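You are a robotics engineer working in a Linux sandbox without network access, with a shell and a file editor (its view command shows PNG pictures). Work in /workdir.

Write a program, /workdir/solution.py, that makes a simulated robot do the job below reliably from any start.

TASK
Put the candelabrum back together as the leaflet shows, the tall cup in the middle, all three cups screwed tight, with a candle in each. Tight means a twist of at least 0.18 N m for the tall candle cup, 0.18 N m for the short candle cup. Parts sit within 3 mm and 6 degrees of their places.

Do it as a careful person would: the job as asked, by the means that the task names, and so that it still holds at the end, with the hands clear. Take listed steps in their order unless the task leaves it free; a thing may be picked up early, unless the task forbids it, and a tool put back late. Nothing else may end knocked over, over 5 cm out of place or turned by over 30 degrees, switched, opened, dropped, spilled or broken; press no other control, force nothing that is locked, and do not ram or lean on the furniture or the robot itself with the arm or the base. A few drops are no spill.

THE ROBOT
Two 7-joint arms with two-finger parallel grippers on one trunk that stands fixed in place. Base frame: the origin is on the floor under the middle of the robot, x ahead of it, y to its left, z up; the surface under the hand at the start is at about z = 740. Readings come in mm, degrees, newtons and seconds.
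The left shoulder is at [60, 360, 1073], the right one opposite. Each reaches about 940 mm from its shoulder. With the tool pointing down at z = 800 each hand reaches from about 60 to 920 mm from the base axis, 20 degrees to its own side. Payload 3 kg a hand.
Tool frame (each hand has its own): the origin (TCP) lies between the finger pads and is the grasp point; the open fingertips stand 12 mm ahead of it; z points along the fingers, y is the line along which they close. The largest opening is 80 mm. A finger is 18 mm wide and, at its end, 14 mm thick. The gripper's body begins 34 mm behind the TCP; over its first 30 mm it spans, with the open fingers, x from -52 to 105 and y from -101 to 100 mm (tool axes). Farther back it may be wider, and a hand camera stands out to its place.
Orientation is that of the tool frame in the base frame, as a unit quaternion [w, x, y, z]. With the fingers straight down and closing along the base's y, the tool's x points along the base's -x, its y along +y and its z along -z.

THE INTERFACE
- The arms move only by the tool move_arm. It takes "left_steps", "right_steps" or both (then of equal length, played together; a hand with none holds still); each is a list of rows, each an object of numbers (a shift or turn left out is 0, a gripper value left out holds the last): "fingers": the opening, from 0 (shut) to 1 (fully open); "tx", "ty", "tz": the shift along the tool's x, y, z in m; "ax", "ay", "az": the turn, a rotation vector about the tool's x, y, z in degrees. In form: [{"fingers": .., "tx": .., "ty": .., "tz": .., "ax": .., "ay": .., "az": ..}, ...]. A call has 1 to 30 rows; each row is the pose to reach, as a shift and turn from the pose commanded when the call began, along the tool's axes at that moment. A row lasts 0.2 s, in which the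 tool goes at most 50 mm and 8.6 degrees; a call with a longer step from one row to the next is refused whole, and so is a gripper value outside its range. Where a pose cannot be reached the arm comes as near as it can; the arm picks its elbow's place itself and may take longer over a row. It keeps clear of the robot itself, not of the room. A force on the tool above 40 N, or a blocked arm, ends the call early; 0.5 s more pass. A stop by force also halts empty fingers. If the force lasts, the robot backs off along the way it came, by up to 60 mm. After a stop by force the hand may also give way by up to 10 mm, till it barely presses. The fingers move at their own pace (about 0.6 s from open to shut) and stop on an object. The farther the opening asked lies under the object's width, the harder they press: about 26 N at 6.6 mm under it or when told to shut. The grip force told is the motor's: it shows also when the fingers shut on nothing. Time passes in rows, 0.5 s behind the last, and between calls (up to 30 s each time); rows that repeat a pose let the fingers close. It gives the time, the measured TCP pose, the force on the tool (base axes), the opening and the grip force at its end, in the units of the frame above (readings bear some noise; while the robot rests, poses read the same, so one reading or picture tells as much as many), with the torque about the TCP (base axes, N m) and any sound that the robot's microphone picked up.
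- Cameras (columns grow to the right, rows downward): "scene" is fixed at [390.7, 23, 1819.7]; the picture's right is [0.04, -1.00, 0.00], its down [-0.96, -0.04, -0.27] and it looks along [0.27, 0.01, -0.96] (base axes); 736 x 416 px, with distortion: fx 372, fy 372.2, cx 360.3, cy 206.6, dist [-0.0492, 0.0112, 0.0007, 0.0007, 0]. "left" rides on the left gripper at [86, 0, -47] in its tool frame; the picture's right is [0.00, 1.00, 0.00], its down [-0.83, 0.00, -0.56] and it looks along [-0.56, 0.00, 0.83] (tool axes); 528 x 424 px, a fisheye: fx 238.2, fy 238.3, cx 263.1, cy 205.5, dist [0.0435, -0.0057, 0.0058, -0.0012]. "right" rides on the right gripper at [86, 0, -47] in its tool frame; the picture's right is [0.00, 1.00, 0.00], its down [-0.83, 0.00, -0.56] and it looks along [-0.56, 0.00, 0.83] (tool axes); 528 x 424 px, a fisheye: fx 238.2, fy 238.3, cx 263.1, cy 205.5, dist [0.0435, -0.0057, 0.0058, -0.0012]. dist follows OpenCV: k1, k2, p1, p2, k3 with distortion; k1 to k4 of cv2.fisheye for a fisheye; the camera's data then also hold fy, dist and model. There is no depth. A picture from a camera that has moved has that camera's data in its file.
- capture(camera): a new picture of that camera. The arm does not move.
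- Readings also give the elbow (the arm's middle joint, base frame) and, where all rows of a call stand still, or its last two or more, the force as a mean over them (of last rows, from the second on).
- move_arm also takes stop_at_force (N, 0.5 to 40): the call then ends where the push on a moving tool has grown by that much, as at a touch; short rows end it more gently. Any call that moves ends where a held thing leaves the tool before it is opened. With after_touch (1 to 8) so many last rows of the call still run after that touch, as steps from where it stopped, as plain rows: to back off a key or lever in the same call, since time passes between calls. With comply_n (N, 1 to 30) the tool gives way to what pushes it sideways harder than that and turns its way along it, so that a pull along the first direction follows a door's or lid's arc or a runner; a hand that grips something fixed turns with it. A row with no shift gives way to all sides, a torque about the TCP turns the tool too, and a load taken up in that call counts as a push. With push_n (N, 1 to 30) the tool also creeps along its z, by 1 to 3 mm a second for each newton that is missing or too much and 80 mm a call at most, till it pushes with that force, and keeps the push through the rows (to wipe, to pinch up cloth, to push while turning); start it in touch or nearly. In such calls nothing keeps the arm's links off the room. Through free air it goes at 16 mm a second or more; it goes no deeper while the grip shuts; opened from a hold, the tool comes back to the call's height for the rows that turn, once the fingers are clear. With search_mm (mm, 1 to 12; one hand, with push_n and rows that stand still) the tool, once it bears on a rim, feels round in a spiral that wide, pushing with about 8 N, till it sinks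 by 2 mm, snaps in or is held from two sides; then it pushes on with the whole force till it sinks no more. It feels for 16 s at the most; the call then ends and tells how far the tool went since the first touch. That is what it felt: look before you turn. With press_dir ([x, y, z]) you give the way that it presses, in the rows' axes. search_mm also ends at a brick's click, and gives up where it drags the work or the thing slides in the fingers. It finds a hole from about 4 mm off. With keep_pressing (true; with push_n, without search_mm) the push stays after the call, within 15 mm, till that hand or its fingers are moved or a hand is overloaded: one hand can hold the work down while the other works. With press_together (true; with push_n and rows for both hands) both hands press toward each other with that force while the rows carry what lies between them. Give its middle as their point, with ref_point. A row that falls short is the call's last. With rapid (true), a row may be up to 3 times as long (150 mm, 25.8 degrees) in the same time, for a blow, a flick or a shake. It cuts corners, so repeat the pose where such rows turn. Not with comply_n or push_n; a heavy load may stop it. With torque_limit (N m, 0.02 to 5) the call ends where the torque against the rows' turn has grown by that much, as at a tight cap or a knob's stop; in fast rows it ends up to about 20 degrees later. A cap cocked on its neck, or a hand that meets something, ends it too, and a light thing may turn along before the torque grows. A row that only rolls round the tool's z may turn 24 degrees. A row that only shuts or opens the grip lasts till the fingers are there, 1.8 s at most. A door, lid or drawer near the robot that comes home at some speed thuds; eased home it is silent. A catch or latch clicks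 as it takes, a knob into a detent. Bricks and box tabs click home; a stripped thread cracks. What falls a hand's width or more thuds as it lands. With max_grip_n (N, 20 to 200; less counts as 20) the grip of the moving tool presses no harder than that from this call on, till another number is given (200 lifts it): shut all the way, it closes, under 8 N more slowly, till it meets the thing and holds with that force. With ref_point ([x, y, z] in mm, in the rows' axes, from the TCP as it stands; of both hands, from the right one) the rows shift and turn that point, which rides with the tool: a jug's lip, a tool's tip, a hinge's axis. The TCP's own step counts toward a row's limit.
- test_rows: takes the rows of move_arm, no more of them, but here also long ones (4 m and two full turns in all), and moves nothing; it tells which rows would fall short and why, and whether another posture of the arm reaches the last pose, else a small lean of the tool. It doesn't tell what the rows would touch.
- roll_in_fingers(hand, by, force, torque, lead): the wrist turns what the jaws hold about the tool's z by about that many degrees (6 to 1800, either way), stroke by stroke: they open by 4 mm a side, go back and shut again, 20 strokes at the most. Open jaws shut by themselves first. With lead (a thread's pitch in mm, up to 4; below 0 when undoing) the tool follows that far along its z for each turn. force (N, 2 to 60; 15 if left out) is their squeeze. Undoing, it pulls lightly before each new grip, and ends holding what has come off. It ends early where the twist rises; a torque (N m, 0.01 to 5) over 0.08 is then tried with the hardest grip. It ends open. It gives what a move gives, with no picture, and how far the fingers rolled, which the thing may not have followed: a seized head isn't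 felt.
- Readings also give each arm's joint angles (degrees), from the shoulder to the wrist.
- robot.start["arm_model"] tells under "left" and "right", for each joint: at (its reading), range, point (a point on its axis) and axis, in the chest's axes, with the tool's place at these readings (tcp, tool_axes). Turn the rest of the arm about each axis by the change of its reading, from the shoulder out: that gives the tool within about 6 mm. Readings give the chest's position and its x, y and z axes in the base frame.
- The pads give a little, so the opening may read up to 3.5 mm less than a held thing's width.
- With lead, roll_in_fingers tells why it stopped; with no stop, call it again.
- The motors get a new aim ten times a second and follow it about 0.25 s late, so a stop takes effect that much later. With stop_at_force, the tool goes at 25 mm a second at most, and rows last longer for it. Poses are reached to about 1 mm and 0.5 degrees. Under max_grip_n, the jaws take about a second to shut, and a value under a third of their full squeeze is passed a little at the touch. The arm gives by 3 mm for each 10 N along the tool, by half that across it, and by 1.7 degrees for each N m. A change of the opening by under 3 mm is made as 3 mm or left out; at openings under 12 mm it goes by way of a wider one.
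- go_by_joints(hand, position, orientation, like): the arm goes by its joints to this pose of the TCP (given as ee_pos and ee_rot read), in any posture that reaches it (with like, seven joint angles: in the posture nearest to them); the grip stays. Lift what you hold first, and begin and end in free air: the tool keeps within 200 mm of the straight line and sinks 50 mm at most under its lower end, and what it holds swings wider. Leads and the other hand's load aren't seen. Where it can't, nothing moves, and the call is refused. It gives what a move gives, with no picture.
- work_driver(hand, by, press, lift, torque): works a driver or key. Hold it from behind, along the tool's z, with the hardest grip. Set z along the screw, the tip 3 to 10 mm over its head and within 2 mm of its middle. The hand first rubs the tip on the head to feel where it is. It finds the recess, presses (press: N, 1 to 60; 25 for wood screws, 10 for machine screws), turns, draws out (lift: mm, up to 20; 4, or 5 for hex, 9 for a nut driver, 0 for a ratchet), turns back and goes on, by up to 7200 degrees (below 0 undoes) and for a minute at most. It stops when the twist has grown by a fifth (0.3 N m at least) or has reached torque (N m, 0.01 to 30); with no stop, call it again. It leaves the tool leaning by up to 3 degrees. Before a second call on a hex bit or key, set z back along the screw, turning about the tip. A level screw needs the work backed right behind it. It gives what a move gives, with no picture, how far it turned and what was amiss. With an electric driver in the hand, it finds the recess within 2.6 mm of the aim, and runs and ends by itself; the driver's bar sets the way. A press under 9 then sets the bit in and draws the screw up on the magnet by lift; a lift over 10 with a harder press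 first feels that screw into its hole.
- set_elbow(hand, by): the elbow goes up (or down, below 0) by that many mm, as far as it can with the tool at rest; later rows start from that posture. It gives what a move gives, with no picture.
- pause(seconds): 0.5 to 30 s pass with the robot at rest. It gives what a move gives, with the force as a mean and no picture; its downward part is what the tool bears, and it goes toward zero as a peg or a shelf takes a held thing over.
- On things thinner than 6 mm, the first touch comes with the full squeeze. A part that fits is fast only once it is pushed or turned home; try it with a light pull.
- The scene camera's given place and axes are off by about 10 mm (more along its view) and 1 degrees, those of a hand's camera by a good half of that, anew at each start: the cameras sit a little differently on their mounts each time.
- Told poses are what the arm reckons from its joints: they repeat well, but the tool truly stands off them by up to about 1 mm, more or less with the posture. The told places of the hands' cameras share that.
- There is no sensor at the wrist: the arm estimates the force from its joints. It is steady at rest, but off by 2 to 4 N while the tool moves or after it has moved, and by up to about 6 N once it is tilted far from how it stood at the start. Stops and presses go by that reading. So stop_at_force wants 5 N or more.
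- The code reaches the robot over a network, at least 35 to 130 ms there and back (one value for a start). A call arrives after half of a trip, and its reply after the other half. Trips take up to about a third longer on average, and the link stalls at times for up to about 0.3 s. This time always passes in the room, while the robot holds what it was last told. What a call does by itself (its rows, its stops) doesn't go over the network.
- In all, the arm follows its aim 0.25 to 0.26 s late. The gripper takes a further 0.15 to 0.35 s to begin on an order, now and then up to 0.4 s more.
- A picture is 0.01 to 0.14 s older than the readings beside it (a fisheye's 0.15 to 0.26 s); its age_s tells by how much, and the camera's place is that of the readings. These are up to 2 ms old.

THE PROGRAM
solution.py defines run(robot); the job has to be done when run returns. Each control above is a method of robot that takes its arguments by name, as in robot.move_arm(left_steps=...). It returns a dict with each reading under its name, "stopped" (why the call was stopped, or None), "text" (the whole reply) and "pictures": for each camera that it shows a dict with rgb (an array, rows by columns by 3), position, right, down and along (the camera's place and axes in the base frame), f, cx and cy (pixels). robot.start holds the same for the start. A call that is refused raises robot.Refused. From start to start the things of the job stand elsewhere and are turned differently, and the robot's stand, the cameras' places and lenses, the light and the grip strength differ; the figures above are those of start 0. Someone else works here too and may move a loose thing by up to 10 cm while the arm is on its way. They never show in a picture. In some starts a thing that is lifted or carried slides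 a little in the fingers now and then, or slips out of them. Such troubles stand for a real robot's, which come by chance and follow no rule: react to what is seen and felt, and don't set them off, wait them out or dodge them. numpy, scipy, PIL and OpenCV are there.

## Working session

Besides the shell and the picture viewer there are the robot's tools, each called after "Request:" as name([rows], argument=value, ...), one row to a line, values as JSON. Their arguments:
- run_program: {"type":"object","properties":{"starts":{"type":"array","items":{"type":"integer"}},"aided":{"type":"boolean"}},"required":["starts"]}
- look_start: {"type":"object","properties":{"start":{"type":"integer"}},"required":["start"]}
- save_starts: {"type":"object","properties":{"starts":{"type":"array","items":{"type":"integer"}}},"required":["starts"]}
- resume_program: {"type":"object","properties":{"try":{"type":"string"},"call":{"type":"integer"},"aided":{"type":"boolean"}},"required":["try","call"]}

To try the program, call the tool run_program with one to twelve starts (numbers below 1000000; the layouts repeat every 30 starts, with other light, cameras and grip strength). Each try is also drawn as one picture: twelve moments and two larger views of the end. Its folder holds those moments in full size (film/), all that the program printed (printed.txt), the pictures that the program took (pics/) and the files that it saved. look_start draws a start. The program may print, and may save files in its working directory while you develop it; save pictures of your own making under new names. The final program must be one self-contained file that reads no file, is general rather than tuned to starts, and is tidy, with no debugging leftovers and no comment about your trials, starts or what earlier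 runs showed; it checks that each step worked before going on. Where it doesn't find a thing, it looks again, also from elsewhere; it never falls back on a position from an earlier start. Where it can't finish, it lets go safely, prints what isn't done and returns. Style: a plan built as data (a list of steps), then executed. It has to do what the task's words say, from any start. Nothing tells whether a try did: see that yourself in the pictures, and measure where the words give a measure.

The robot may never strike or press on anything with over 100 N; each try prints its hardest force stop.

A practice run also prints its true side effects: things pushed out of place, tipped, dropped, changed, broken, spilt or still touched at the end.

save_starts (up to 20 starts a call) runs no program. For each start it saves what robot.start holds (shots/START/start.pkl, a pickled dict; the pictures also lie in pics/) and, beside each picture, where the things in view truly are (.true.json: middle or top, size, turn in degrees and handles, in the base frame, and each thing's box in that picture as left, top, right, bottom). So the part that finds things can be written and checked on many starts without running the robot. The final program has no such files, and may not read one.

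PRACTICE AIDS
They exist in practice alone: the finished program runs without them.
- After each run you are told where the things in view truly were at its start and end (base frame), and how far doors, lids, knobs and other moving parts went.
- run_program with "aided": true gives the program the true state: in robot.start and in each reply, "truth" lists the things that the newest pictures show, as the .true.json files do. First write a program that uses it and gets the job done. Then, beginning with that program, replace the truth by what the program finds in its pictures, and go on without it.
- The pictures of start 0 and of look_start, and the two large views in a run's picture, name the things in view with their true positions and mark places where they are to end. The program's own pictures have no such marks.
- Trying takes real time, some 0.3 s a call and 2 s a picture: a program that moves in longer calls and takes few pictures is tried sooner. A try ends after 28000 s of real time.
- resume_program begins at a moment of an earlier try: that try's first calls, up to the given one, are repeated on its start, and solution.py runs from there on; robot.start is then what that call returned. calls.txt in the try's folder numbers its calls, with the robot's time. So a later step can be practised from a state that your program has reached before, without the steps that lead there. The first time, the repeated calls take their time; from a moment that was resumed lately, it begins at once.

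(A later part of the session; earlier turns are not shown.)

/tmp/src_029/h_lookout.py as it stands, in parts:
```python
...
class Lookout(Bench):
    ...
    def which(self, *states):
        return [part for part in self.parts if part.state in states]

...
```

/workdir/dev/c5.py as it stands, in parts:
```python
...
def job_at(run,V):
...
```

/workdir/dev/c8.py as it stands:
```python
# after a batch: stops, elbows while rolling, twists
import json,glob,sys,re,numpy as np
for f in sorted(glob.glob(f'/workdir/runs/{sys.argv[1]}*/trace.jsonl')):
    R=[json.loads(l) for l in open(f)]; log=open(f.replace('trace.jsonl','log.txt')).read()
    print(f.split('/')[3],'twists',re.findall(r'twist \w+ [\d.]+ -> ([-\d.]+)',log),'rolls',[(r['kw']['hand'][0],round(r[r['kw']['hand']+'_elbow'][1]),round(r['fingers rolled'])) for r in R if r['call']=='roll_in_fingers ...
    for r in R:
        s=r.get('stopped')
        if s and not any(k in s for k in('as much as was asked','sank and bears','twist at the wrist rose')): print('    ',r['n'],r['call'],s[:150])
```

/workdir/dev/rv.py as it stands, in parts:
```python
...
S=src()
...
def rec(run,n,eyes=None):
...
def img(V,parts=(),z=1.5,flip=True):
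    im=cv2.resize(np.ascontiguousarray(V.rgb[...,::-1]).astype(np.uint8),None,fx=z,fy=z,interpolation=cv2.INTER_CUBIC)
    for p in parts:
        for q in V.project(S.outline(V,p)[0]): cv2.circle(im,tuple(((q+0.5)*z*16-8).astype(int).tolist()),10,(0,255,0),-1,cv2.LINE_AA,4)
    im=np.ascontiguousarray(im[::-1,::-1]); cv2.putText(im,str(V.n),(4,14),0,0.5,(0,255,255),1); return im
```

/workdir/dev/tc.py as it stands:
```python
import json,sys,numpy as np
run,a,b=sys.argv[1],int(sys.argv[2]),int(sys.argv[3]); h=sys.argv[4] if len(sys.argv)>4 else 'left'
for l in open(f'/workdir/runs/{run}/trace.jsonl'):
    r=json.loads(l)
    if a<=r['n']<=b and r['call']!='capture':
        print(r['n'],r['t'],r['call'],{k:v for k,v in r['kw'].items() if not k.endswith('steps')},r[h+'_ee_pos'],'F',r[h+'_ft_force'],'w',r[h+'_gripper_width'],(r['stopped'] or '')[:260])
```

Request:
run_program(starts=[151,158,162,163,165,167,169,170,172,174,178,179])

```text
start 151: the program ran to its end; ended at 997 s after 427 calls; force stops 0; side effects: none; picture: runs/030_start151/film.png
truly, at the start (base frame, mm): marble base middle [508.0, 293.0, 829.0], turned 79.0 degrees; bell foot middle [668.0, 264.0, 750.0], turned -133.0 degrees; fluted stem middle [539.0, 125.0, 760.0], turned -6.0 degrees; ruby glass ball middle [388.0, 441.0, 754.0], turned 78.0 degrees; beaded collar middle [755.0, 347.0, 745.0], turned 95.0 degrees; cross arm middle [742.0, 454.0, 753.0], turned 16.0 degrees; spool neck middle [753.0, 278.0, 749.0], turned 178.0 degrees; drip pan middle [571.0, 21.0, 745.0], turned -57.0 degrees; dinner candle middle [450.0, 144.0, 773.0], turned -44.0 degrees; drip pan middle [478.0, -228.0, 745.0], turned -154.0 degrees; dinner candle middle [713.0, 151.0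, 773.0], turned 33.0 degrees; drip pan middle [366.0, 55.0, 745.0], turned -140.0 degrees; dinner candle middle [816.0, -205.0, 773.0], turned -105.0 degrees; tall candle cup middle [645.0, 4.0, 755.0], turned -99.0 degrees; short candle cup middle [627.0, 158.0, 758.0], turned 90.0 degrees; short candle cup middle [601.0, -90.0, 758.0], turned 130.0 degrees
truly, at the end (base frame, mm): marble base middle [508.0, 293.0, 829.0], turned 79.0 degrees; bell foot middle [508.0, 293.0, 785.0], turned -142.0 degrees; fluted stem middle [508.0, 293.0, 815.0], turned -5.0 degrees; ruby glass ball middle [508.0, 293.0, 849.0], turned 69.0 degrees; beaded collar middle [508.0, 293.0, 868.0], turned 100.0 degrees; cross arm middle [509.0, 293.0, 886.0], turned 81.0 degrees; drip pan middle [495.0, 210.0, 890.0], turned 69.0 degrees; dinner candle middle [495.0, 210.0, 939.0], turned -52.0 degrees; drip pan middle [522.0, 378.0, 890.0], turned 91.0 degrees; dinner candle middle [523.0, 377.0, 939.0], turned 39.0 degrees; drip pan middle [508.0, 293.0, 908.0], turned -150.0 degrees; dinner candle middle [508.0, 294.0, 966.0], turned 21.0 degrees; tall candle cup middle [508.0, 293.0, 929.0], turned -32.0 degrees; short candle cup middle [522.0, 377.0, 907.0], turned 63.0 degrees; short candle cup middle [495.0, 209.0, 907.0], turned 112.0 degrees; knurled nut middle [610.0, -522.0, 832.0], turned -90.0 degrees
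Trying again: the tall candle cup doesn't look as expected.
The candelabrum is put together.
calls 427 t 997.0 real 2368

start 158: the program ran to its end; ended at 1104 s after 423 calls; force stops 0; side effects: none; picture: runs/030_start158/film.png
truly, at the start (base frame, mm): marble base middle [649.0, 138.0, 829.0], turned -91.0 degrees; bell foot middle [765.0, 461.0, 750.0], turned -85.0 degrees; fluted stem middle [663.0, 409.0, 760.0], turned -24.0 degrees; ruby glass ball middle [779.0, 376.0, 754.0], turned -105.0 degrees; beaded collar middle [445.0, 285.0, 745.0], turned 167.0 degrees; cross arm middle [732.0, 301.0, 753.0], turned -11.0 degrees; spool neck middle [571.0, 275.0, 749.0], turned 42.0 degrees; drip pan middle [472.0, 108.0, 745.0], turned -60.0 degrees; dinner candle middle [751.0, 75.0, 773.0], turned -136.0 degrees; drip pan middle [859.0, 118.0, 745.0], turned -128.0 degrees; dinner candle middle [540.0, 0.0, 773.0], turned -120.0 degrees; drip pan middle [453.0, -190.0, 745.0], turned -51.0 degrees; dinner candle middle [869.0, -158.0, 773.0], turned 92.0 degrees; tall candle cup middle [701.0, 9.0, 755.0], turned -3.0 degrees; short candle cup middle [779.0, 149.0, 758.0], turned -154.0 degrees; short candle cup middle [602.0, -117.0, 758.0], turned 140.0 degrees
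truly, at the end (base frame, mm): marble base middle [660.0, 191.0, 829.0], turned -90.0 degrees; bell foot middle [659.0, 191.0, 785.0], turned -87.0 degrees; fluted stem middle [660.0, 191.0, 815.0], turned -26.0 degrees; ruby glass ball middle [660.0, 191.0, 849.0], turned -105.0 degrees; beaded collar middle [660.0, 191.0, 868.0], turned 165.0 degrees; cross arm middle [660.0, 191.0, 886.0], turned 75.0 degrees; spool neck middle [659.0, 191.0, 894.0], turned 115.0 degrees; drip pan middle [659.0, 191.0, 908.0], turned -60.0 degrees; dinner candle middle [638.0, 109.0, 939.0], turned -136.0 degrees; drip pan middle [638.0, 109.0, 890.0], turned -45.0 degrees; dinner candle middle [682.0, 272.0, 939.0], turned -121.0 degrees; drip pan middle [682.0, 274.0, 890.0], turned -176.0 degrees; dinner candle middle [660.0, 190.0, 966.0], turned 107.0 degrees; tall candle cup middle [660.0, 191.0, 929.0], turned -18.0 degrees; short candle cup middle [682.0, 273.0, 907.0], turned -157.0 degrees; short candle cup middle [638.0, 109.0, 907.0], turned 121.0 degrees
Trying again: the marble base isn't where it was.
The candelabrum is put together.
calls 423 t 1104.2 real 2510

start 162: the program ran to its end; ended at 922 s after 387 calls; force stops 0; side effects: none; picture: runs/030_start162/film.png
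truly, at the start (base frame, mm): marble base middle [740.0, 88.0, 829.0], turned -1.0 degrees; bell foot middle [589.0, 195.0, 750.0], turned -149.0 degrees; fluted stem middle [507.0, 84.0, 760.0], turned 152.0 degrees; ruby glass ball middle [681.0, 314.0, 754.0], turned -122.0 degrees; beaded collar middle [718.0, 236.0, 745.0], turned 135.0 degrees; cross arm middle [426.0, 318.0, 753.0], turned -171.0 degrees; spool neck middle [659.0, 413.0, 749.0], turned 124.0 degrees; drip pan middle [491.0, -28.0, 745.0], turned -94.0 degrees; dinner candle middle [589.0, 53.0, 773.0], turned -176.0 degrees; drip pan middle [415.0, 200.0, 745.0], turned -56.0 degrees; dinner candle middle [533.0, -101.0, 773.0], turned 159.0 degrees; drip pan middle [563.0, -4.0, 745.0], turned -7.0 degrees; dinner candle middle [618.0, -97.0, 773.0], turned 76.0 degrees; tall candle cup middle [377.0, 5.0, 755.0], turned -57.0 degrees; short candle cup middle [679.0, -19.0, 758.0], turned -68.0 degrees; short candle cup middle [673.0, -97.0, 758.0], turned -59.0 degrees
truly, at the end (base frame, mm): marble base middle [740.0, 86.0, 829.0], turned -2.0 degrees; bell foot middle [740.0, 86.0, 785.0], turned -155.0 degrees; fluted stem middle [740.0, 86.0, 815.0], turned 144.0 degrees; ruby glass ball middle [740.0, 86.0, 849.0], turned -130.0 degrees; beaded collar middle [740.0, 86.0, 868.0], turned 142.0 degrees; cross arm middle [739.0, 86.0, 886.0], turned -83.0 degrees; spool neck middle [740.0, 86.0, 894.0], turned 145.0 degrees; drip pan middle [750.0, 2.0, 890.0], turned -11.0 degrees; dinner candle middle [751.0, 1.0, 939.0], turned 173.0 degrees; drip pan middle [729.0, 170.0, 890.0], turned -169.0 degrees; dinner candle middle [740.0, 86.0, 966.0], turned 169.0 degrees; drip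 pan middle [740.0, 86.0, 908.0], turned -1.0 degrees; dinner candle middle [728.0, 169.0, 939.0], turned 68.0 degrees; tall candle cup middle [740.0, 86.0, 929.0], turned -24.0 degrees; short candle cup middle [728.0, 170.0, 907.0], turned -123.0 degrees; short candle cup middle [750.0, 2.0, 907.0], turned -113.0 degrees
The candelabrum is put together.
calls 387 t 922.0 real 2139

start 163: the program ran to its end; ended at 1157 s after 485 calls; force stops 0; side effects: none; picture: runs/030_start163/film.png
truly, at the start (base frame, mm): marble base middle [584.0, 214.0, 829.0], turned 88.0 degrees; bell foot middle [383.0, 138.0, 750.0], turned -3.0 degrees; fluted stem middle [586.0, 461.0, 760.0], turned -135.0 degrees; ruby glass ball middle [561.0, 368.0, 754.0], turned -150.0 degrees; beaded collar middle [494.0, 376.0, 745.0], turned 37.0 degrees; cross arm middle [777.0, 299.0, 753.0], turned -69.0 degrees; spool neck middle [446.0, 240.0, 749.0], turned -150.0 degrees; drip pan middle [413.0, -9.0, 745.0], turned 103.0 degrees; dinner candle middle [894.0, -29.0, 773.0], turned 18.0 degrees; drip pan middle [622.0, -64.0, 745.0], turned 50.0 degrees; dinner candle middle [669.0, -157.0, 773.0], turned -71.0 degrees; drip pan middle [519.0, -74.0, 745.0], turned -3.0 degrees; dinner candle middle [846.0, -236.0, 773.0], turned 130.0 degrees; tall candle cup middle [598.0, 25.0, 755.0], turned -175.0 degrees; short candle cup middle [746.0, 77.0, 758.0], turned -38.0 degrees; short candle cup middle [646.0, -234.0, 758.0], turned -104.0 degrees
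truly, at the end (base frame, mm): marble base middle [584.0, 214.0, 829.0], turned 88.0 degrees; bell foot middle [584.0, 214.0, 785.0], turned -5.0 degrees; fluted stem middle [584.0, 214.0, 815.0], turned 85.0 degrees; ruby glass ball middle [584.0, 214.0, 849.0], turned -152.0 degrees; beaded collar middle [584.0, 214.0, 868.0], turned 28.0 degrees; cross arm middle [584.0, 214.0, 886.0], turned -106.0 degrees; spool neck middle [584.0, 214.0, 894.0], turned 164.0 degrees; drip pan middle [561.0, 133.0, 890.0], turned 177.0 degrees; dinner candle middle [584.0, 214.0, 966.0], turned -1.0 degrees; drip pan middle [584.0, 214.0, 908.0], turned 49.0 degrees; dinner candle middle [560.0, 132.0, 939.0], turned -73.0 degrees; drip pan middle [608.0, 296.0, 890.0], turned -124.0 degrees; dinner candle middle [608.0, 296.0, 939.0], turned 113.0 degrees; tall candle cup middle [584.0, 214.0, 929.0], turned 132.0 degrees; short candle cup middle [608.0, 295.0, 907.0], turned -56.0 degrees; short candle cup middle [560.0, 132.0, 907.0], turned -122.0 degrees
Trying again: the fluted stem slipped out of the fingers.
Trying again: the fluted stem lies otherwise than it seemed to.
Trying again: the fluted stem slipped out of the fingers.
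Trying again: the beaded collar slipped out of the fingers.
Trying again: the tall candle cup slipped out of the fingers.
Trying again: the marble base isn't where it was.
Trying again: the marble base isn't where it was.
The candelabrum is put together.
calls 485 t 1156.8 real 2602

start 165: the program ran to its end; ended at 1038 s after 414 calls; force stops 0; side effects: none; picture: runs/030_start165/film.png
truly, at the start (base frame, mm): marble base middle [790.0, 165.0, 829.0], turned 102.0 degrees; bell foot middle [502.0, 256.0, 750.0], turned -129.0 degrees; fluted stem middle [689.0, 487.0, 760.0], turned 67.0 degrees; ruby glass ball middle [496.0, 373.0, 754.0], turned 91.0 degrees; beaded collar middle [615.0, 72.0, 745.0], turned -152.0 degrees; cross arm middle [802.0, 401.0, 753.0], turned -111.0 degrees; spool neck middle [628.0, 424.0, 749.0], turned -142.0 degrees; drip pan middle [658.0, 274.0, 745.0], turned -49.0 degrees; dinner candle middle [456.0, 129.0, 773.0], turned 18.0 degrees; drip pan middle [502.0, -62.0, 745.0], turned -119.0 degrees; dinner candle middle [774.0, 34.0, 773.0], turned -78.0 degrees; drip pan middle [712.0, -8.0, 745.0], turned -104.0 degrees; dinner candle middle [683.0, -233.0, 773.0], turned 90.0 degrees; tall candle cup middle [652.0, 162.0, 755.0], turned -154.0 degrees; short candle cup middle [608.0, -22.0, 758.0], turned -104.0 degrees; short candle cup middle [692.0, -85.0, 758.0], turned -111.0 degrees
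truly, at the end (base frame, mm): marble base middle [790.0, 170.0, 829.0], turned 100.0 degrees; bell foot middle [790.0, 170.0, 785.0], turned -132.0 degrees; fluted stem middle [790.0, 170.0, 815.0], turned 64.0 degrees; ruby glass ball middle [790.0, 169.0, 849.0], turned 88.0 degrees; beaded collar middle [790.0, 170.0, 868.0], turned -155.0 degrees; cross arm middle [790.0, 170.0, 886.0], turned -124.0 degrees; drip pan middle [790.0, 170.0, 908.0], turned 7.0 degrees; dinner candle middle [838.0, 241.0, 939.0], turned 16.0 degrees; drip pan middle [837.0, 241.0, 890.0], turned 117.0 degrees; dinner candle middle [742.0, 99.0, 939.0], turned -81.0 degrees; drip pan middle [742.0, 99.0, 890.0], turned -92.0 degrees; dinner candle middle [791.0, 170.0, 966.0], turned 87.0 degrees; tall candle cup middle [790.0, 170.0, 929.0], turned -104.0 degrees; short candle cup middle [837.0, 240.0, 907.0], turned -129.0 degrees; short candle cup middle [743.0, 99.0, 907.0], turned -134.0 degrees; knurled nut middle [660.0, -522.0, 832.0], turned -90.0 degrees
Trying again: the marble base isn't where it was.
The candelabrum is put together.
calls 414 t 1037.8 real 2484

start 167: the program ran to its end; ended at 962 s after 410 calls; force stops 0; side effects: none; picture: runs/030_start167/film.png
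truly, at the start (base frame, mm): marble base middle [604.0, 190.0, 829.0], turned -9.0 degrees; bell foot middle [470.0, 274.0, 750.0], turned 120.0 degrees; fluted stem middle [512.0, 466.0, 760.0], turned -37.0 degrees; ruby glass ball middle [784.0, 429.0, 754.0], turned 99.0 degrees; beaded collar middle [771.0, 169.0, 745.0], turned -90.0 degrees; cross arm middle [615.0, 387.0, 753.0], turned -175.0 degrees; spool neck middle [654.0, 516.0, 749.0], turned 24.0 degrees; drip pan middle [424.0, 134.0, 745.0], turned -40.0 degrees; dinner candle middle [445.0, -127.0, 773.0], turned 68.0 degrees; drip pan middle [605.0, 10.0, 745.0], turned -145.0 degrees; dinner candle middle [679.0, -76.0, 773.0], turned -23.0 degrees; drip pan middle [526.0, -138.0, 745.0], turned -166.0 degrees; dinner candle middle [648.0, -124.0, 773.0], turned -179.0 degrees; tall candle cup middle [406.0, 4.0, 755.0], turned 112.0 degrees; short candle cup middle [594.0, -118.0, 758.0], turned 24.0 degrees; short candle cup middle [853.0, -130.0, 758.0], turned -166.0 degrees
truly, at the end (base frame, mm): marble base middle [603.0, 191.0, 829.0], turned -10.0 degrees; bell foot middle [603.0, 191.0, 785.0], turned 117.0 degrees; fluted stem middle [603.0, 191.0, 815.0], turned -38.0 degrees; ruby glass ball middle [603.0, 191.0, 849.0], turned -90.0 degrees; beaded collar middle [603.0, 191.0, 868.0], turned -94.0 degrees; cross arm middle [604.0, 191.0, 886.0], turned 72.0 degrees; spool neck middle [603.0, 191.0, 894.0], turned 20.0 degrees; drip pan middle [577.0, 110.0, 890.0], turned 123.0 degrees; dinner candle middle [603.0, 190.0, 966.0], turned 65.0 degrees; drip pan middle [604.0, 191.0, 908.0], turned 167.0 degrees; dinner candle middle [577.0, 110.0, 939.0], turned -27.0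 degrees; drip pan middle [630.0, 272.0, 890.0], turned 87.0 degrees; dinner candle middle [631.0, 271.0, 939.0], turned 177.0 degrees; tall candle cup middle [603.0, 191.0, 929.0], turned 169.0 degrees; short candle cup middle [630.0, 271.0, 907.0], turned 33.0 degrees; short candle cup middle [577.0, 110.0, 907.0], turned 173.0 degrees
Trying again: the ruby glass ball slipped out of the fingers.
The candelabrum is put together.
calls 410 t 962.3 real 2209

start 169: the program ran to its end; ended at 1060 s after 454 calls; force stops 0; side effects: none; picture: runs/030_start169/film.png
truly, at the start (base frame, mm): marble base middle [605.0, 198.0, 829.0], turned -74.0 degrees; bell foot middle [383.0, 280.0, 750.0], turned -179.0 degrees; fluted stem middle [607.0, 326.0, 760.0], turned 169.0 degrees; ruby glass ball middle [721.0, 344.0, 754.0], turned 8.0 degrees; beaded collar middle [401.0, 520.0, 745.0], turned -30.0 degrees; cross arm middle [780.0, 377.0, 753.0], turned 85.0 degrees; spool neck middle [669.0, 393.0, 749.0], turned 2.0 degrees; drip pan middle [456.0, 186.0, 745.0], turned 170.0 degrees; dinner candle middle [729.0, 122.0, 773.0], turned -125.0 degrees; drip pan middle [530.0, -256.0, 745.0], turned -43.0 degrees; dinner candle middle [548.0, -140.0, 773.0], turned -12.0 degrees; drip pan middle [655.0, -150.0, 745.0], turned -86.0 degrees; dinner candle middle [822.0, -228.0, 773.0], turned 95.0 degrees; tall candle cup middle [811.0, 205.0, 755.0], turned 114.0 degrees; short candle cup middle [657.0, -40.0, 758.0], turned -3.0 degrees; short candle cup middle [911.0, -124.0, 758.0], turned -28.0 degrees
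truly, at the end (base frame, mm): marble base middle [605.0, 198.0, 829.0], turned -74.0 degrees; bell foot middle [606.0, 198.0, 785.0], turned 180.0 degrees; fluted stem middle [605.0, 198.0, 815.0], turned 168.0 degrees; ruby glass ball middle [606.0, 198.0, 849.0], turned 6.0 degrees; beaded collar middle [606.0, 198.0, 868.0], turned -31.0 degrees; cross arm middle [605.0, 198.0, 886.0], turned 73.0 degrees; spool neck middle [606.0, 198.0, 894.0], turned 1.0 degrees; drip pan middle [605.0, 198.0, 908.0], turned 167.0 degrees; dinner candle middle [581.0, 116.0, 939.0], turned -127.0 degrees; drip pan middle [630.0, 280.0, 890.0], turned -166.0 degrees; dinner candle middle [630.0, 279.0, 939.0], turned -14.0 degrees; drip pan middle [581.0, 116.0, 890.0], turned 3.0 degrees; dinner candle middle [606.0, 198.0, 966.0], turned 93.0 degrees; tall candle cup middle [605.0, 198.0, 929.0], turned 92.0 degrees; short candle cup middle [630.0, 279.0, 907.0], turned -34.0 degrees; short candle cup middle [581.0, 117.0, 907.0], turned -69.0 degrees
Trying again: the tall candle cup isn't where it was.
Trying again: the short candle cup isn't where it was.
Trying again: the short candle cup isn't where it was.
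The candelabrum is put together.
calls 454 t 1059.6 real 2411

start 170: the program ran to its end; ended at 1040 s after 441 calls; force stops 0; side effects: none; picture: runs/030_start170/film.png
truly, at the start (base frame, mm): marble base middle [640.0, 350.0, 829.0], turned 50.0 degrees; bell foot middle [765.0, 167.0, 750.0], turned 129.0 degrees; fluted stem middle [507.0, 448.0, 760.0], turned -113.0 degrees; ruby glass ball middle [707.0, 620.0, 754.0], turned -65.0 degrees; beaded collar middle [452.0, 539.0, 745.0], turned 66.0 degrees; cross arm middle [814.0, 499.0, 753.0], turned -170.0 degrees; spool neck middle [497.0, 328.0, 749.0], turned -132.0 degrees; drip pan middle [466.0, 232.0, 745.0], turned 103.0 degrees; dinner candle middle [402.0, 263.0, 773.0], turned 37.0 degrees; drip pan middle [503.0, -129.0, 745.0], turned 62.0 degrees; dinner candle middle [587.0, -142.0, 773.0], turned 73.0 degrees; drip pan middle [402.0, 67.0, 745.0], turned -129.0 degrees; dinner candle middle [898.0, -76.0, 773.0], turned 35.0 degrees; tall candle cup middle [620.0, 111.0, 755.0], turned 170.0 degrees; short candle cup middle [597.0, 17.0, 758.0], turned -38.0 degrees; short candle cup middle [632.0, -67.0, 758.0], turned -73.0 degrees
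truly, at the end (base frame, mm): marble base middle [640.0, 350.0, 829.0], turned 50.0 degrees; bell foot middle [641.0, 350.0, 785.0], turned 129.0 degrees; fluted stem middle [640.0, 350.0, 815.0], turned -114.0 degrees; ruby glass ball middle [640.0, 350.0, 849.0], turned -66.0 degrees; beaded collar middle [640.0, 350.0, 868.0], turned 65.0 degrees; cross arm middle [640.0, 350.0, 886.0], turned 90.0 degrees; spool neck middle [640.0, 350.0, 894.0], turned 167.0 degrees; drip pan middle [640.0, 350.0, 908.0], turned 102.0 degrees; dinner candle middle [640.0, 266.0, 939.0], turned 37.0 degrees; drip pan middle [641.0, 436.0, 890.0], turned -29.0 degrees; dinner candle middle [641.0, 435.0, 939.0], turned 72.0 degrees; drip pan middle [640.0, 266.0, 890.0], turned -70.0 degrees; dinner candle middle [641.0, 350.0, 966.0], turned 19.0 degrees; tall candle cup middle [640.0, 350.0, 929.0], turned 40.0 degrees; short candle cup middle [641.0, 435.0, 907.0], turned -60.0 degrees; short candle cup middle [640.0, 265.0, 907.0], turned -93.0 degrees
Trying again: the marble base isn't where it was.
Trying again: the marble base isn't where it was.
Trying again: the short candle cup slipped out of the fingers.
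Trying again: there is no free way for the left hand.
Trying again: there is no free way for the left hand.
Trying again: there is no free way for the left hand.
The candelabrum is put together.
calls 441 t 1040.1 real 2275

start 172: the program ran to its end; ended at 1005 s after 403 calls; force stops 0; side effects: none; picture: runs/030_start172/film.png
truly, at the start (base frame, mm): marble base middle [616.0, 249.0, 829.0], turned 7.0 degrees; bell foot middle [663.0, 558.0, 750.0], turned 22.0 degrees; fluted stem middle [654.0, 432.0, 760.0], turned -127.0 degrees; ruby glass ball middle [610.0, 371.0, 754.0], turned -50.0 degrees; beaded collar middle [745.0, 365.0, 745.0], turned 81.0 degrees; cross arm middle [808.0, 412.0, 753.0], turned -90.0 degrees; spool neck middle [463.0, 211.0, 749.0], turned -27.0 degrees; drip pan middle [482.0, 96.0, 745.0], turned 1.0 degrees; dinner candle middle [604.0, 42.0, 773.0], turned -1.0 degrees; drip pan middle [617.0, 112.0, 745.0], turned -2.0 degrees; dinner candle middle [512.0, -105.0, 773.0], turned -2.0 degrees; drip pan middle [794.0, 243.0, 745.0], turned -9.0 degrees; dinner candle middle [598.0, -140.0, 773.0], turned -44.0 degrees; tall candle cup middle [834.0, 159.0, 755.0], turned -172.0 degrees; short candle cup middle [656.0, -32.0, 758.0], turned 77.0 degrees; short candle cup middle [681.0, -104.0, 758.0], turned -40.0 degrees
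truly, at the end (base frame, mm): marble base middle [616.0, 250.0, 829.0], turned 7.0 degrees; bell foot middle [617.0, 250.0, 785.0], turned 10.0 degrees; fluted stem middle [616.0, 249.0, 815.0], turned -125.0 degrees; ruby glass ball middle [616.0, 249.0, 849.0], turned -47.0 degrees; beaded collar middle [617.0, 250.0, 868.0], turned 84.0 degrees; cross arm middle [616.0, 249.0, 886.0], turned -117.0 degrees; spool neck middle [616.0, 250.0, 894.0], turned 50.0 degrees; drip pan middle [656.0, 325.0, 890.0], turned 2.0 degrees; dinner candle middle [578.0, 174.0, 939.0], turned 1.0 degrees; drip pan middle [616.0, 249.0, 908.0], turned -15.0 degrees; dinner candle middle [655.0, 325.0, 939.0], turned 0.0 degrees; drip pan middle [578.0, 174.0, 890.0], turned 23.0 degrees; dinner candle middle [616.0, 249.0, 966.0], turned -40.0 degrees; tall candle cup middle [616.0, 250.0, 929.0], turned 31.0 degrees; short candle cup middle [655.0, 325.0, 907.0], turned 60.0 degrees; short candle cup middle [577.0, 174.0, 907.0], turned -57.0 degrees
The candelabrum is put together.
calls 403 t 1005.0 real 2196

start 174: the program ran to its end; ended at 1093 s after 456 calls; force stops 0; side effects: none; picture: runs/030_start174/film.png
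truly, at the start (base frame, mm): marble base middle [721.0, 166.0, 829.0], turned -102.0 degrees; bell foot middle [570.0, 273.0, 750.0], turned -38.0 degrees; fluted stem middle [513.0, 513.0, 760.0], turned 21.0 degrees; ruby glass ball middle [571.0, 417.0, 754.0], turned -39.0 degrees; beaded collar middle [608.0, 498.0, 745.0], turned 44.0 degrees; cross arm middle [777.0, 435.0, 753.0], turned -88.0 degrees; spool neck middle [394.0, 236.0, 749.0], turned -47.0 degrees; drip pan middle [594.0, 37.0, 745.0], turned 96.0 degrees; dinner candle middle [593.0, 117.0, 773.0], turned 176.0 degrees; drip pan middle [423.0, -58.0, 745.0], turned -126.0 degrees; dinner candle middle [603.0, -21.0, 773.0], turned 14.0 degrees; drip pan middle [487.0, -159.0, 745.0], turned 10.0 degrees; dinner candle middle [655.0, 48.0, 773.0], turned 173.0 degrees; tall candle cup middle [456.0, 148.0, 755.0], turned 177.0 degrees; short candle cup middle [453.0, 224.0, 758.0], turned -173.0 degrees; short candle cup middle [562.0, -99.0, 758.0], turned -9.0 degrees
truly, at the end (base frame, mm): marble base middle [710.0, 173.0, 829.0], turned -112.0 degrees; bell foot middle [710.0, 172.0, 785.0], turned -44.0 degrees; fluted stem middle [710.0, 173.0, 815.0], turned 9.0 degrees; ruby glass ball middle [710.0, 173.0, 849.0], turned -43.0 degrees; beaded collar middle [710.0, 172.0, 868.0], turned 32.0 degrees; cross arm middle [710.0, 173.0, 886.0], turned -103.0 degrees; spool neck middle [710.0, 173.0, 894.0], turned 2.0 degrees; drip pan middle [710.0, 172.0, 908.0], turned 70.0 degrees; dinner candle middle [729.0, 255.0, 939.0], turned 176.0 degrees; drip pan middle [691.0, 90.0, 890.0], turned -30.0 degrees; dinner candle middle [710.0, 173.0, 966.0], turned 19.0 degrees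; drip pan middle [729.0, 256.0, 890.0], turned -106.0 degrees; dinner candle middle [690.0, 90.0, 939.0], turned 162.0 degrees; tall candle cup middle [710.0, 173.0, 929.0], turned 30.0 degrees; short candle cup middle [729.0, 255.0, 907.0], turned 157.0 degrees; short candle cup middle [691.0, 90.0, 907.0], turned -39.0 degrees
Trying again: the ruby glass ball isn't where it was.
Trying again: the cross arm has turned.
Trying again: the cross arm has turned.
Trying again: the cross arm has turned.
Trying again: the cross arm has turned.
Trying again: the tall candle cup slipped out of the fingers.
Trying again: the drip pan slipped out of the fingers.
Trying again: the candle doesn't go onto its post.
Trying again: the marble base isn't where it was.
Trying again: the marble base isn't where it was.
The candelabrum is put together.
calls 456 t 1092.5 real 2620

start 178: the program ran to its end; ended at 968 s after 399 calls; force stops 0; side effects: none; picture: runs/030_start178/film.png
truly, at the start (base frame, mm): marble base middle [610.0, 265.0, 829.0], turned -90.0 degrees; bell foot middle [612.0, 399.0, 750.0], turned 35.0 degrees; fluted stem middle [777.0, 307.0, 760.0], turned -9.0 degrees; ruby glass ball middle [483.0, 309.0, 754.0], turned -158.0 degrees; beaded collar middle [452.0, 181.0, 745.0], turned -36.0 degrees; cross arm middle [664.0, 566.0, 753.0], turned -22.0 degrees; spool neck middle [495.0, 468.0, 749.0], turned 81.0 degrees; drip pan middle [616.0, 108.0, 745.0], turned 136.0 degrees; dinner candle middle [718.0, 321.0, 773.0], turned 170.0 degrees; drip pan middle [669.0, -38.0, 745.0], turned 70.0 degrees; dinner candle middle [841.0, 14.0, 773.0], turned -35.0 degrees; drip pan middle [501.0, 46.0, 745.0], turned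 -86.0 degrees; dinner candle middle [488.0, -37.0, 773.0], turned 151.0 degrees; tall candle cup middle [744.0, 242.0, 755.0], turned -114.0 degrees; short candle cup middle [774.0, 166.0, 758.0], turned -147.0 degrees; short candle cup middle [606.0, -23.0, 758.0], turned 90.0 degrees
truly, at the end (base frame, mm): marble base middle [610.0, 265.0, 829.0], turned -90.0 degrees; bell foot middle [611.0, 265.0, 785.0], turned 40.0 degrees; fluted stem middle [610.0, 265.0, 815.0], turned -20.0 degrees; ruby glass ball middle [610.0, 265.0, 849.0], turned -170.0 degrees; beaded collar middle [610.0, 265.0, 868.0], turned -27.0 degrees; cross arm middle [610.0, 265.0, 886.0], turned 79.0 degrees; spool neck middle [610.0, 265.0, 894.0], turned 99.0 degrees; drip pan middle [610.0, 265.0, 908.0], turned 125.0 degrees; dinner candle middle [594.0, 180.0, 939.0], turned 175.0 degrees; drip pan middle [626.0, 349.0, 890.0], turned -16.0 degrees; dinner candle middle [611.0, 265.0, 966.0], turned -30.0 degrees; drip pan middle [594.0, 182.0, 890.0], turned 54.0 degrees; dinner candle middle [626.0, 348.0, 939.0], turned 155.0 degrees; tall candle cup middle [610.0, 265.0, 929.0], turned 158.0 degrees; short candle cup middle [626.0, 348.0, 907.0], turned -167.0 degrees; short candle cup middle [594.0, 181.0, 907.0], turned 56.0 degrees
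The candelabrum is put together.
calls 399 t 967.9 real 2276

start 179: the program ran to its end; ended at 982 s after 407 calls; force stops 0; side effects: none; picture: runs/030_start179/film.png
truly, at the start (base frame, mm): marble base middle [578.0, 169.0, 829.0], turned -83.0 degrees; bell foot middle [746.0, 208.0, 750.0], turned -176.0 degrees; fluted stem middle [435.0, 249.0, 760.0], turned 161.0 degrees; ruby glass ball middle [584.0, 376.0, 754.0], turned -148.0 degrees; beaded collar middle [565.0, 50.0, 745.0], turned 167.0 degrees; cross arm middle [769.0, 414.0, 753.0], turned 117.0 degrees; spool neck middle [806.0, 84.0, 749.0], turned 77.0 degrees; drip pan middle [517.0, -137.0, 745.0], turned -35.0 degrees; dinner candle middle [671.0, 34.0, 773.0], turned 101.0 degrees; drip pan middle [655.0, -23.0, 745.0], turned -10.0 degrees; dinner candle middle [624.0, -136.0, 773.0], turned -164.0 degrees; drip pan middle [472.0, -248.0, 745.0], turned -83.0 degrees; dinner candle middle [821.0, -1.0, 773.0], turned 103.0 degrees; tall candle cup middle [737.0, 112.0, 755.0], turned 73.0 degrees; short candle cup middle [727.0, 35.0, 758.0], turned 70.0 degrees; short candle cup middle [913.0, -134.0, 758.0], turned 160.0 degrees
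truly, at the end (base frame, mm): marble base middle [578.0, 170.0, 829.0], turned -83.0 degrees; bell foot middle [578.0, 169.0, 785.0], turned -166.0 degrees; fluted stem middle [578.0, 169.0, 815.0], turned 169.0 degrees; ruby glass ball middle [578.0, 170.0, 849.0], turned -139.0 degrees; beaded collar middle [578.0, 169.0, 868.0], turned 176.0 degrees; cross arm middle [578.0, 170.0, 886.0], turned 39.0 degrees; spool neck middle [578.0, 170.0, 894.0], turned 115.0 degrees; drip pan middle [512.0, 116.0, 890.0], turned 5.0 degrees; dinner candle middle [512.0, 117.0, 939.0], turned 94.0 degrees; drip pan middle [578.0, 170.0, 908.0], turned -47.0 degrees; dinner candle middle [578.0, 169.0, 966.0], turned -155.0 degrees; drip pan middle [644.0, 222.0, 890.0], turned 165.0 degrees; dinner candle middle [645.0, 222.0, 939.0], turned 110.0 degrees; tall candle cup middle [578.0, 170.0, 929.0], turned -71.0 degrees; short candle cup middle [644.0, 223.0, 907.0], turned 77.0 degrees; short candle cup middle [511.0, 117.0, 907.0], turned -27.0 degrees
The candelabrum is put together.
calls 407 t 981.6 real 2274
```

```bash
cd /workdir; python dev/c8.py 030 | grep -v "left the tool" | sed 's/rolls.*//' ; L(){ grep -v "follow_swing view -> 0.00\|hold changed" runs/$1/log.txt | grep -B$3 -A$4 "$2" | cut -c1-150; }; L 030_start170 "no free way\|base isn't" 4 2; echo; L 030_start163 "base isn't" 3 2
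```

```text
030_start151 twists ['0.40', '0.42', '0.39'] 
030_start158 twists ['0.48', '0.27', '0.24'] 
030_start162 twists ['0.39', '0.27', '0.26'] 
030_start163 twists ['0.21', '0.30', '0.24'] 
030_start165 twists ['0.36', '0.40', '0.32'] 
030_start167 twists ['0.35', '0.32', '0.28'] 
030_start169 twists ['0.37', '0.43', '0.47'] 
030_start170 twists ['0.39', '0.40', '0.46'] 
030_start172 twists ['0.38', '0.37', '0.40'] 
030_start174 twists ['0.25', '0.26', '0.22'] 
030_start178 twists ['0.44', '0.45', '0.40'] 
030_start179 twists ['0.36', '0.31', '0.20'] 
[248 t=566] pick left short candle cup@[596.2, 17.3, 740.0] [596.2, 17.3, 777.0, -60.0, 0.0]
[254 t=576]    lower [596.0, 18.0, 777.0, -60.0, 0.0] 10 -> 0.10
[255 t=577] mount left put the short candle cup (side) [640.4, 434.1, 937.1, -60.5, 0.0]
[257 t=584]    put loose marble base@[639.7, 349.3, 740.0] -> marble base@[637.2, 344.1, 740.0] [0. 0. 1.]
[257 t=584]   !! find_post Upset the marble base isn't where it was
[257 t=584]   !! mount Upset the marble base isn't where it was
[258 t=585] mount left put the short candle cup (side) [638.1, 429.1, 937.1, -60.5, 0.0]
[260 t=587]    find_post view -1 -> [640.2, 436.3, 900.0]
[262 t=590]    lower [640.4, 436.3, 928.6, -60.5, 0.0] 6 -> 1.10
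[265 t=593]    is_seated short candle cup@[639.9, 429.1, 892.5] view -> True
[265 t=593] tighten tighten the short candle cup (side)
[269 t=598]    put loose marble base@[637.2, 344.1, 740.0] -> marble base@[639.4, 350.6, 740.0] [0. 0. 1.]
[269 t=598]   !! find_post Upset the marble base isn't where it was
[269 t=598]   !! tighten Upset the marble base isn't where it was
[270 t=600] tighten tighten the short candle cup (side)
[274 t=603]    find_post view -1 -> [640.3, 434.9, 928.5]
--
[368 t=904]    is_seated short candle cup@[639.8, 265.6, 888.6] view -> True
[368 t=904] pick left candle@[401.2, 263.2, 740.0] [401.2, 263.2, 794.0, 90.0, 0.0]
[374 t=914]    lower [401.6, 262.8, 794.0, 90.0, 0.0] 10 -> 0.10
[375 t=916] mount left put the candle (side) [639.8, 265.4, 978.6, 90.3, -0.1]
[375 t=916]   !! mount NoWay there is no free way for the left hand
[376 t=918] mount left put the candle (side) [639.8, 265.4, 978.6, 90.3, -0.1]
[376 t=918]   !! mount NoWay there is no free way for the left hand
[377 t=920] mount left put the candle (side) [639.8, 265.4, 978.6, 90.3, -0.1]
[377 t=920]   !! mount NoWay there is no free way for the left hand
[378 t=922] mount left put the candle (side) [639.8, 265.4, 978.6, 90.3, -0.1]
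[382 t=927]    find_post view 1 -> [639.4, 265.5, 924.6]

[434 t=1062]    lower [845.1, -236.7, 793.6, 90.0, 24.0] 10 -> 0.73
[435 t=1064] mount right put the candle (side) [607.9, 293.9, 978.8, 73.4, 23.5]
[438 t=1071]    put loose marble base@[584.0, 214.0, 740.0] -> marble base@[580.9, 221.4, 740.0] [0. 0. 1.]
[438 t=1071]   !! find_post Upset the marble base isn't where it was
[438 t=1071]   !! mount Upset the marble base isn't where it was
[438 t=1071] mount right put the candle (side) [604.7, 301.3, 978.8, 73.4, 23.5]
[440 t=1072]    follow_swing view -> -3.50
--
[473 t=1137]    lower [440.6, 100.6, 794.0, 0.0, 0.0] 10 -> -0.60
[474 t=1138] mount left put the candle (middle) [580.1, 221.4, 1004.9, -4.3, 0.1]
[476 t=1143]    put loose marble base@[580.9, 221.4, 740.0] -> marble base@[584.5, 214.6, 740.0] [0. 0. 1.]
[476 t=1143]   !! find_post Upset the marble base isn't where it was
[476 t=1143]   !! mount Upset the marble base isn't where it was
[476 t=1143] mount left put the candle (middle) [583.7, 214.6, 1004.9, -4.3, 0.1]
[478 t=1144]    follow_swing view -> 3.00
```

```bash
cd /workdir && L(){ grep -v "follow_swing view -> 0.00\|hold changed" runs/$1/log.txt | grep -B$3 -A$4 "$2" | cut -c1-150; }; L 030_start174 "has turned\|doesn't go\|base isn't" 4 2
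```

```text
[161 t=355]    put loose tall candle cup@[640.0, 317.6, 751.9] -> tall candle cup@[643.8, 315.4, 751.9] [0.02 1.   0.1 ]
[163 t=358]    lower [644.7, 354.9, 761.4, -91.3, 24.0] 10 -> 0.17
[164 t=360] put_down left
[170 t=373]    follow_swing view -> 27.00
[170 t=373]   !! put_down Upset the cross arm has turned
[171 t=375] put_down left
[173 t=377]    follow_swing view -> -28.00
[173 t=377]   !! put_down Upset the cross arm has turned
[174 t=378] put_down left
[176 t=380]    follow_swing view -> 28.00
[176 t=380]   !! put_down Upset the cross arm has turned
[177 t=381] put_down left
[181 t=386]    lower [642.1, 344.8, 773.4, 60.0, -57.7] 5 -> 7.37
[182 t=387]    lower [642.1, 344.8, 773.4, 60.0, -57.7] 5 -> 7.47
[183 t=388]    lower [642.1, 344.8, 773.4, 60.0, -57.7] 5 -> 7.47
[185 t=390] pick left tall candle cup@[640.1, 339.8, 740.0] [640.1, 339.8, 782.0, 60.0, 0.0]
[189 t=396]    follow_swing view -> -28.00
[189 t=396]   !! pick Upset the cross arm has turned
[190 t=398] pick left tall candle cup@[640.1, 339.8, 740.0] [640.1, 339.8, 782.0, 75.0, 0.0]
[196 t=406]    lower [640.2, 341.2, 782.0, 75.0, 0.0] 10 -> 0.30
--
[416 t=974] mount left put the candle (side) [723.3, 251.8, 978.5, -17.2, -0.1]
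[418 t=979]    find_post view -1 -> [723.2, 251.1, 924.8]
[420 t=983]    lower [723.4, 251.0, 959.6, -17.2, -0.1] 6 -> 5.84
[422 t=1001]    lower [723.8, 255.2, 959.6, -17.2, -0.1] 6 -> 4.74
[423 t=1019]   !! mount Upset the candle doesn't go onto its post
[424 t=1020] mount left put the candle (side) [723.4, 251.8, 978.5, -17.3, -0.1]
[426 t=1021]    put loose marble base@[719.8, 167.0, 740.0] -> marble base@[714.9, 170.3, 740.0] [0. 0. 1.]
[426 t=1021]   !! find_post Upset the marble base isn't where it was
[426 t=1021]   !! mount Upset the marble base isn't where it was
[426 t=1021] mount left put the candle (side) [718.6, 255.2, 978.5, -17.3, -0.1]
[428 t=1023]    follow_swing view -> -4.50
--
[438 t=1063] pick left candle@[603.0, -21.2, 740.0] [603.0, -21.2, 794.0, -15.0, 0.0]
[444 t=1072]    lower [602.6, -20.5, 794.0, -15.0, 0.0] 10 -> 0.20
[445 t=1074] mount left put the candle (middle) [714.8, 170.4, 1005.7, -9.5, 0.0]
[447 t=1078]    put loose marble base@[714.9, 170.3, 740.0] -> marble base@[709.8, 173.1, 740.0] [0. 0. 1.]
[447 t=1078]   !! find_post Upset the marble base isn't where it was
[447 t=1078]   !! mount Upset the marble base isn't where it was
[447 t=1078] mount left put the candle (middle) [709.7, 173.1, 1005.7, -9.5, 0.0]
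[449 t=1080]    follow_swing view -> -3.00
```

```bash
cd /workdir && python dev/tc.py 030_start174 413 434 | cut -c1-420 | sed "s/'press_dir.*]}/}/"; grep "^\[4[123][0-9] " runs/030_start174/log.txt | cut -c1-140; cat > /tmp/v.py <<'EOF'
from c5 import *
ims=[]
for run,n in (('030_start174',170),('030_start174',173),('030_start174',418),('030_start174',426)):
    V=rec(run,n); J,h=job_at(run,V)
    ims.append(img(V,[p for p in J.which('fitted') if p.kind in (S.ARM,S.SHORT_CUP)]+[J.base]+([V.load] if V.load else []),z=1.5))
cv2.imwrite('out/a.png',np.vstack([np.hstack(ims[:2]),np.hstack(ims[2:])]))
EOF
/tmp/py /tmp/v.py
```

```text
414 971.5 move_arm {} [593.7, 117.3, 821.1] F [-0.5, -0.9, 0.2] w 35.8 
415 973.3 move_arm {'stop_at_force': 10} [593.2, 116.8, 794.0] F [-0.4, -0.9, 2.0] w 35.8 
416 974.5 move_arm {} [593.2, 116.8, 794.1] F [0.1, -0.3, 1.9] w 18.8 
417 978.7 move_arm {} [735.6, 248.0, 1019.1] F [0.1, 0.4, 1.5] w 18.5 
419 980.8 move_arm {} [723.3, 251.4, 984.9] F [0.2, -1.6, 0.8] w 18.5 
420 983.0 move_arm {'stop_at_force': 6} [723.6, 250.7, 965.4] F [0.5, -0.6, 1.4] w 18.5 stopped in row 8 (left hand): the force on the tool changed by as much as was asked; the commanded pose now lies on the row's line, as far along as the tool got
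421 1000.2 move_arm {'push_n': 6, 'search_mm': 3, } [723.8, 255.2, 964.2] F [-0.4, -6.8, 7.5] w 18.5 
422 1001.4 move_arm {'stop_at_force': 6} [724.1, 255.3, 964.3] F [1.1, -1.5, 1.3] w 18.5 stopped in row 3 (left hand): the force on the tool changed by as much as was asked; the commanded pose now lies on the row's line, as far along as the tool got
423 1018.6 move_arm {'push_n': 6, 'search_mm': 3, } [723.6, 256.3, 964.2] F [1.3, -4.6, 8.5] w 18.5 
424 1020.0 move_arm {} [722.5, 258.0, 1015.5] F [0.0, -1.0, 0.8] w 18.5 
425 1021.1 move_arm {} [736.8, 248.4, 1018.3] F [-0.9, -1.0, 0.0] w 18.5 
427 1022.7 move_arm {} [732.3, 250.5, 1018.9] F [0.5, -1.5, -0.1] w 18.5 
429 1024.8 move_arm {} [725.2, 254.5, 984.4] F [0.3, -1.1, 0.8] w 18.5 
430 1025.9 move_arm {'stop_at_force': 6} [725.6, 254.4, 982.8] F [-0.3, -0.6, 1.3] w 18.5 stopped in row 3 (left hand): the force on the tool changed by as much as was asked; the commanded pose now lies on the row's line, as far along as the tool got
431 1043.0 move_arm {'push_n': 6, 'search_mm': 3, } [727.5, 254.9, 981.9] F [-5.4, -2.6, 8.0] w 18.8 
432 1044.2 move_arm {'stop_at_force': 6} [727.7, 255.9, 981.1] F [-1.5, -2.7, 0.9] w 18.8 stopped in row 3 (left hand): the force on the tool changed by as much as was asked; the commanded pose now lies on the row's line, as far along as the tool got
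433 1047.9 move_arm {'push_n': 6, 'search_mm': 3, } [726.7, 256.4, 963.7] F [-0.5, 0.4, 2.3] w 18.8 stopped in row 3 (left hand): it sank and bears again, or is held from two sides; the commanded pose is now the measured one
434 1049.1 move_arm {'stop_at_force': 6} [727.0, 256.4, 963.7] F [-0.1, -0.3, 1.9] w 18.8 stopped in row 3 (left hand): the force on the tool changed by as much as was asked; the commanded pose now lies on the row's line, as far along as the tool got
[411 t=968]    follow_swing view -> 0.00
[413 t=970]    follow_swing view -> 0.00
[415 t=973]    lower [593.1, 117.3, 794.0, -15.0, 0.0] 10 -> 0.00
[416 t=974] mount left put the candle (side) [723.3, 251.8, 978.5, -17.2, -0.1]
[418 t=979]    follow_swing view -> 0.00
[418 t=979]    find_post view -1 -> [723.2, 251.1, 924.8]
[420 t=983]    lower [723.4, 251.0, 959.6, -17.2, -0.1] 6 -> 5.84
[422 t=1001]    lower [723.8, 255.2, 959.6, -17.2, -0.1] 6 -> 4.74
[423 t=1019]   !! mount Upset the candle doesn't go onto its post
[424 t=1020] mount left put the candle (side) [723.4, 251.8, 978.5, -17.3, -0.1]
[426 t=1021]    follow_swing view -> 0.00
[426 t=1021]    put loose marble base@[719.8, 167.0, 740.0] -> marble base@[714.9, 170.3, 740.0] [0. 0. 1.]
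[426 t=1021]   !! find_post Upset the marble base isn't where it was
[426 t=1021]   !! mount Upset the marble base isn't where it was
[426 t=1021] mount left put the candle (side) [718.6, 255.2, 978.5, -17.3, -0.1]
[428 t=1023]    follow_swing view -> -4.50
[428 t=1023]    find_post view -1 -> [725.2, 254.2, 924.8]
[430 t=1026]    lower [725.4, 254.1, 959.6, -17.3, -0.1] 6 -> 23.24
[432 t=1044]    lower [727.5, 254.9, 959.6, -17.3, -0.1] 6 -> 21.54
[434 t=1049]    lower [726.7, 256.4, 959.6, -17.3, -0.1] 6 -> 4.14
[438 t=1063]    follow_swing view -> -2.50
[438 t=1063]    is_seated candle@[729.0, 254.2, 906.3] view -> True
[438 t=1063] pick left candle@[603.0, -21.2, 740.0] [603.0, -21.2, 794.0, -15.0, 0.0]
```

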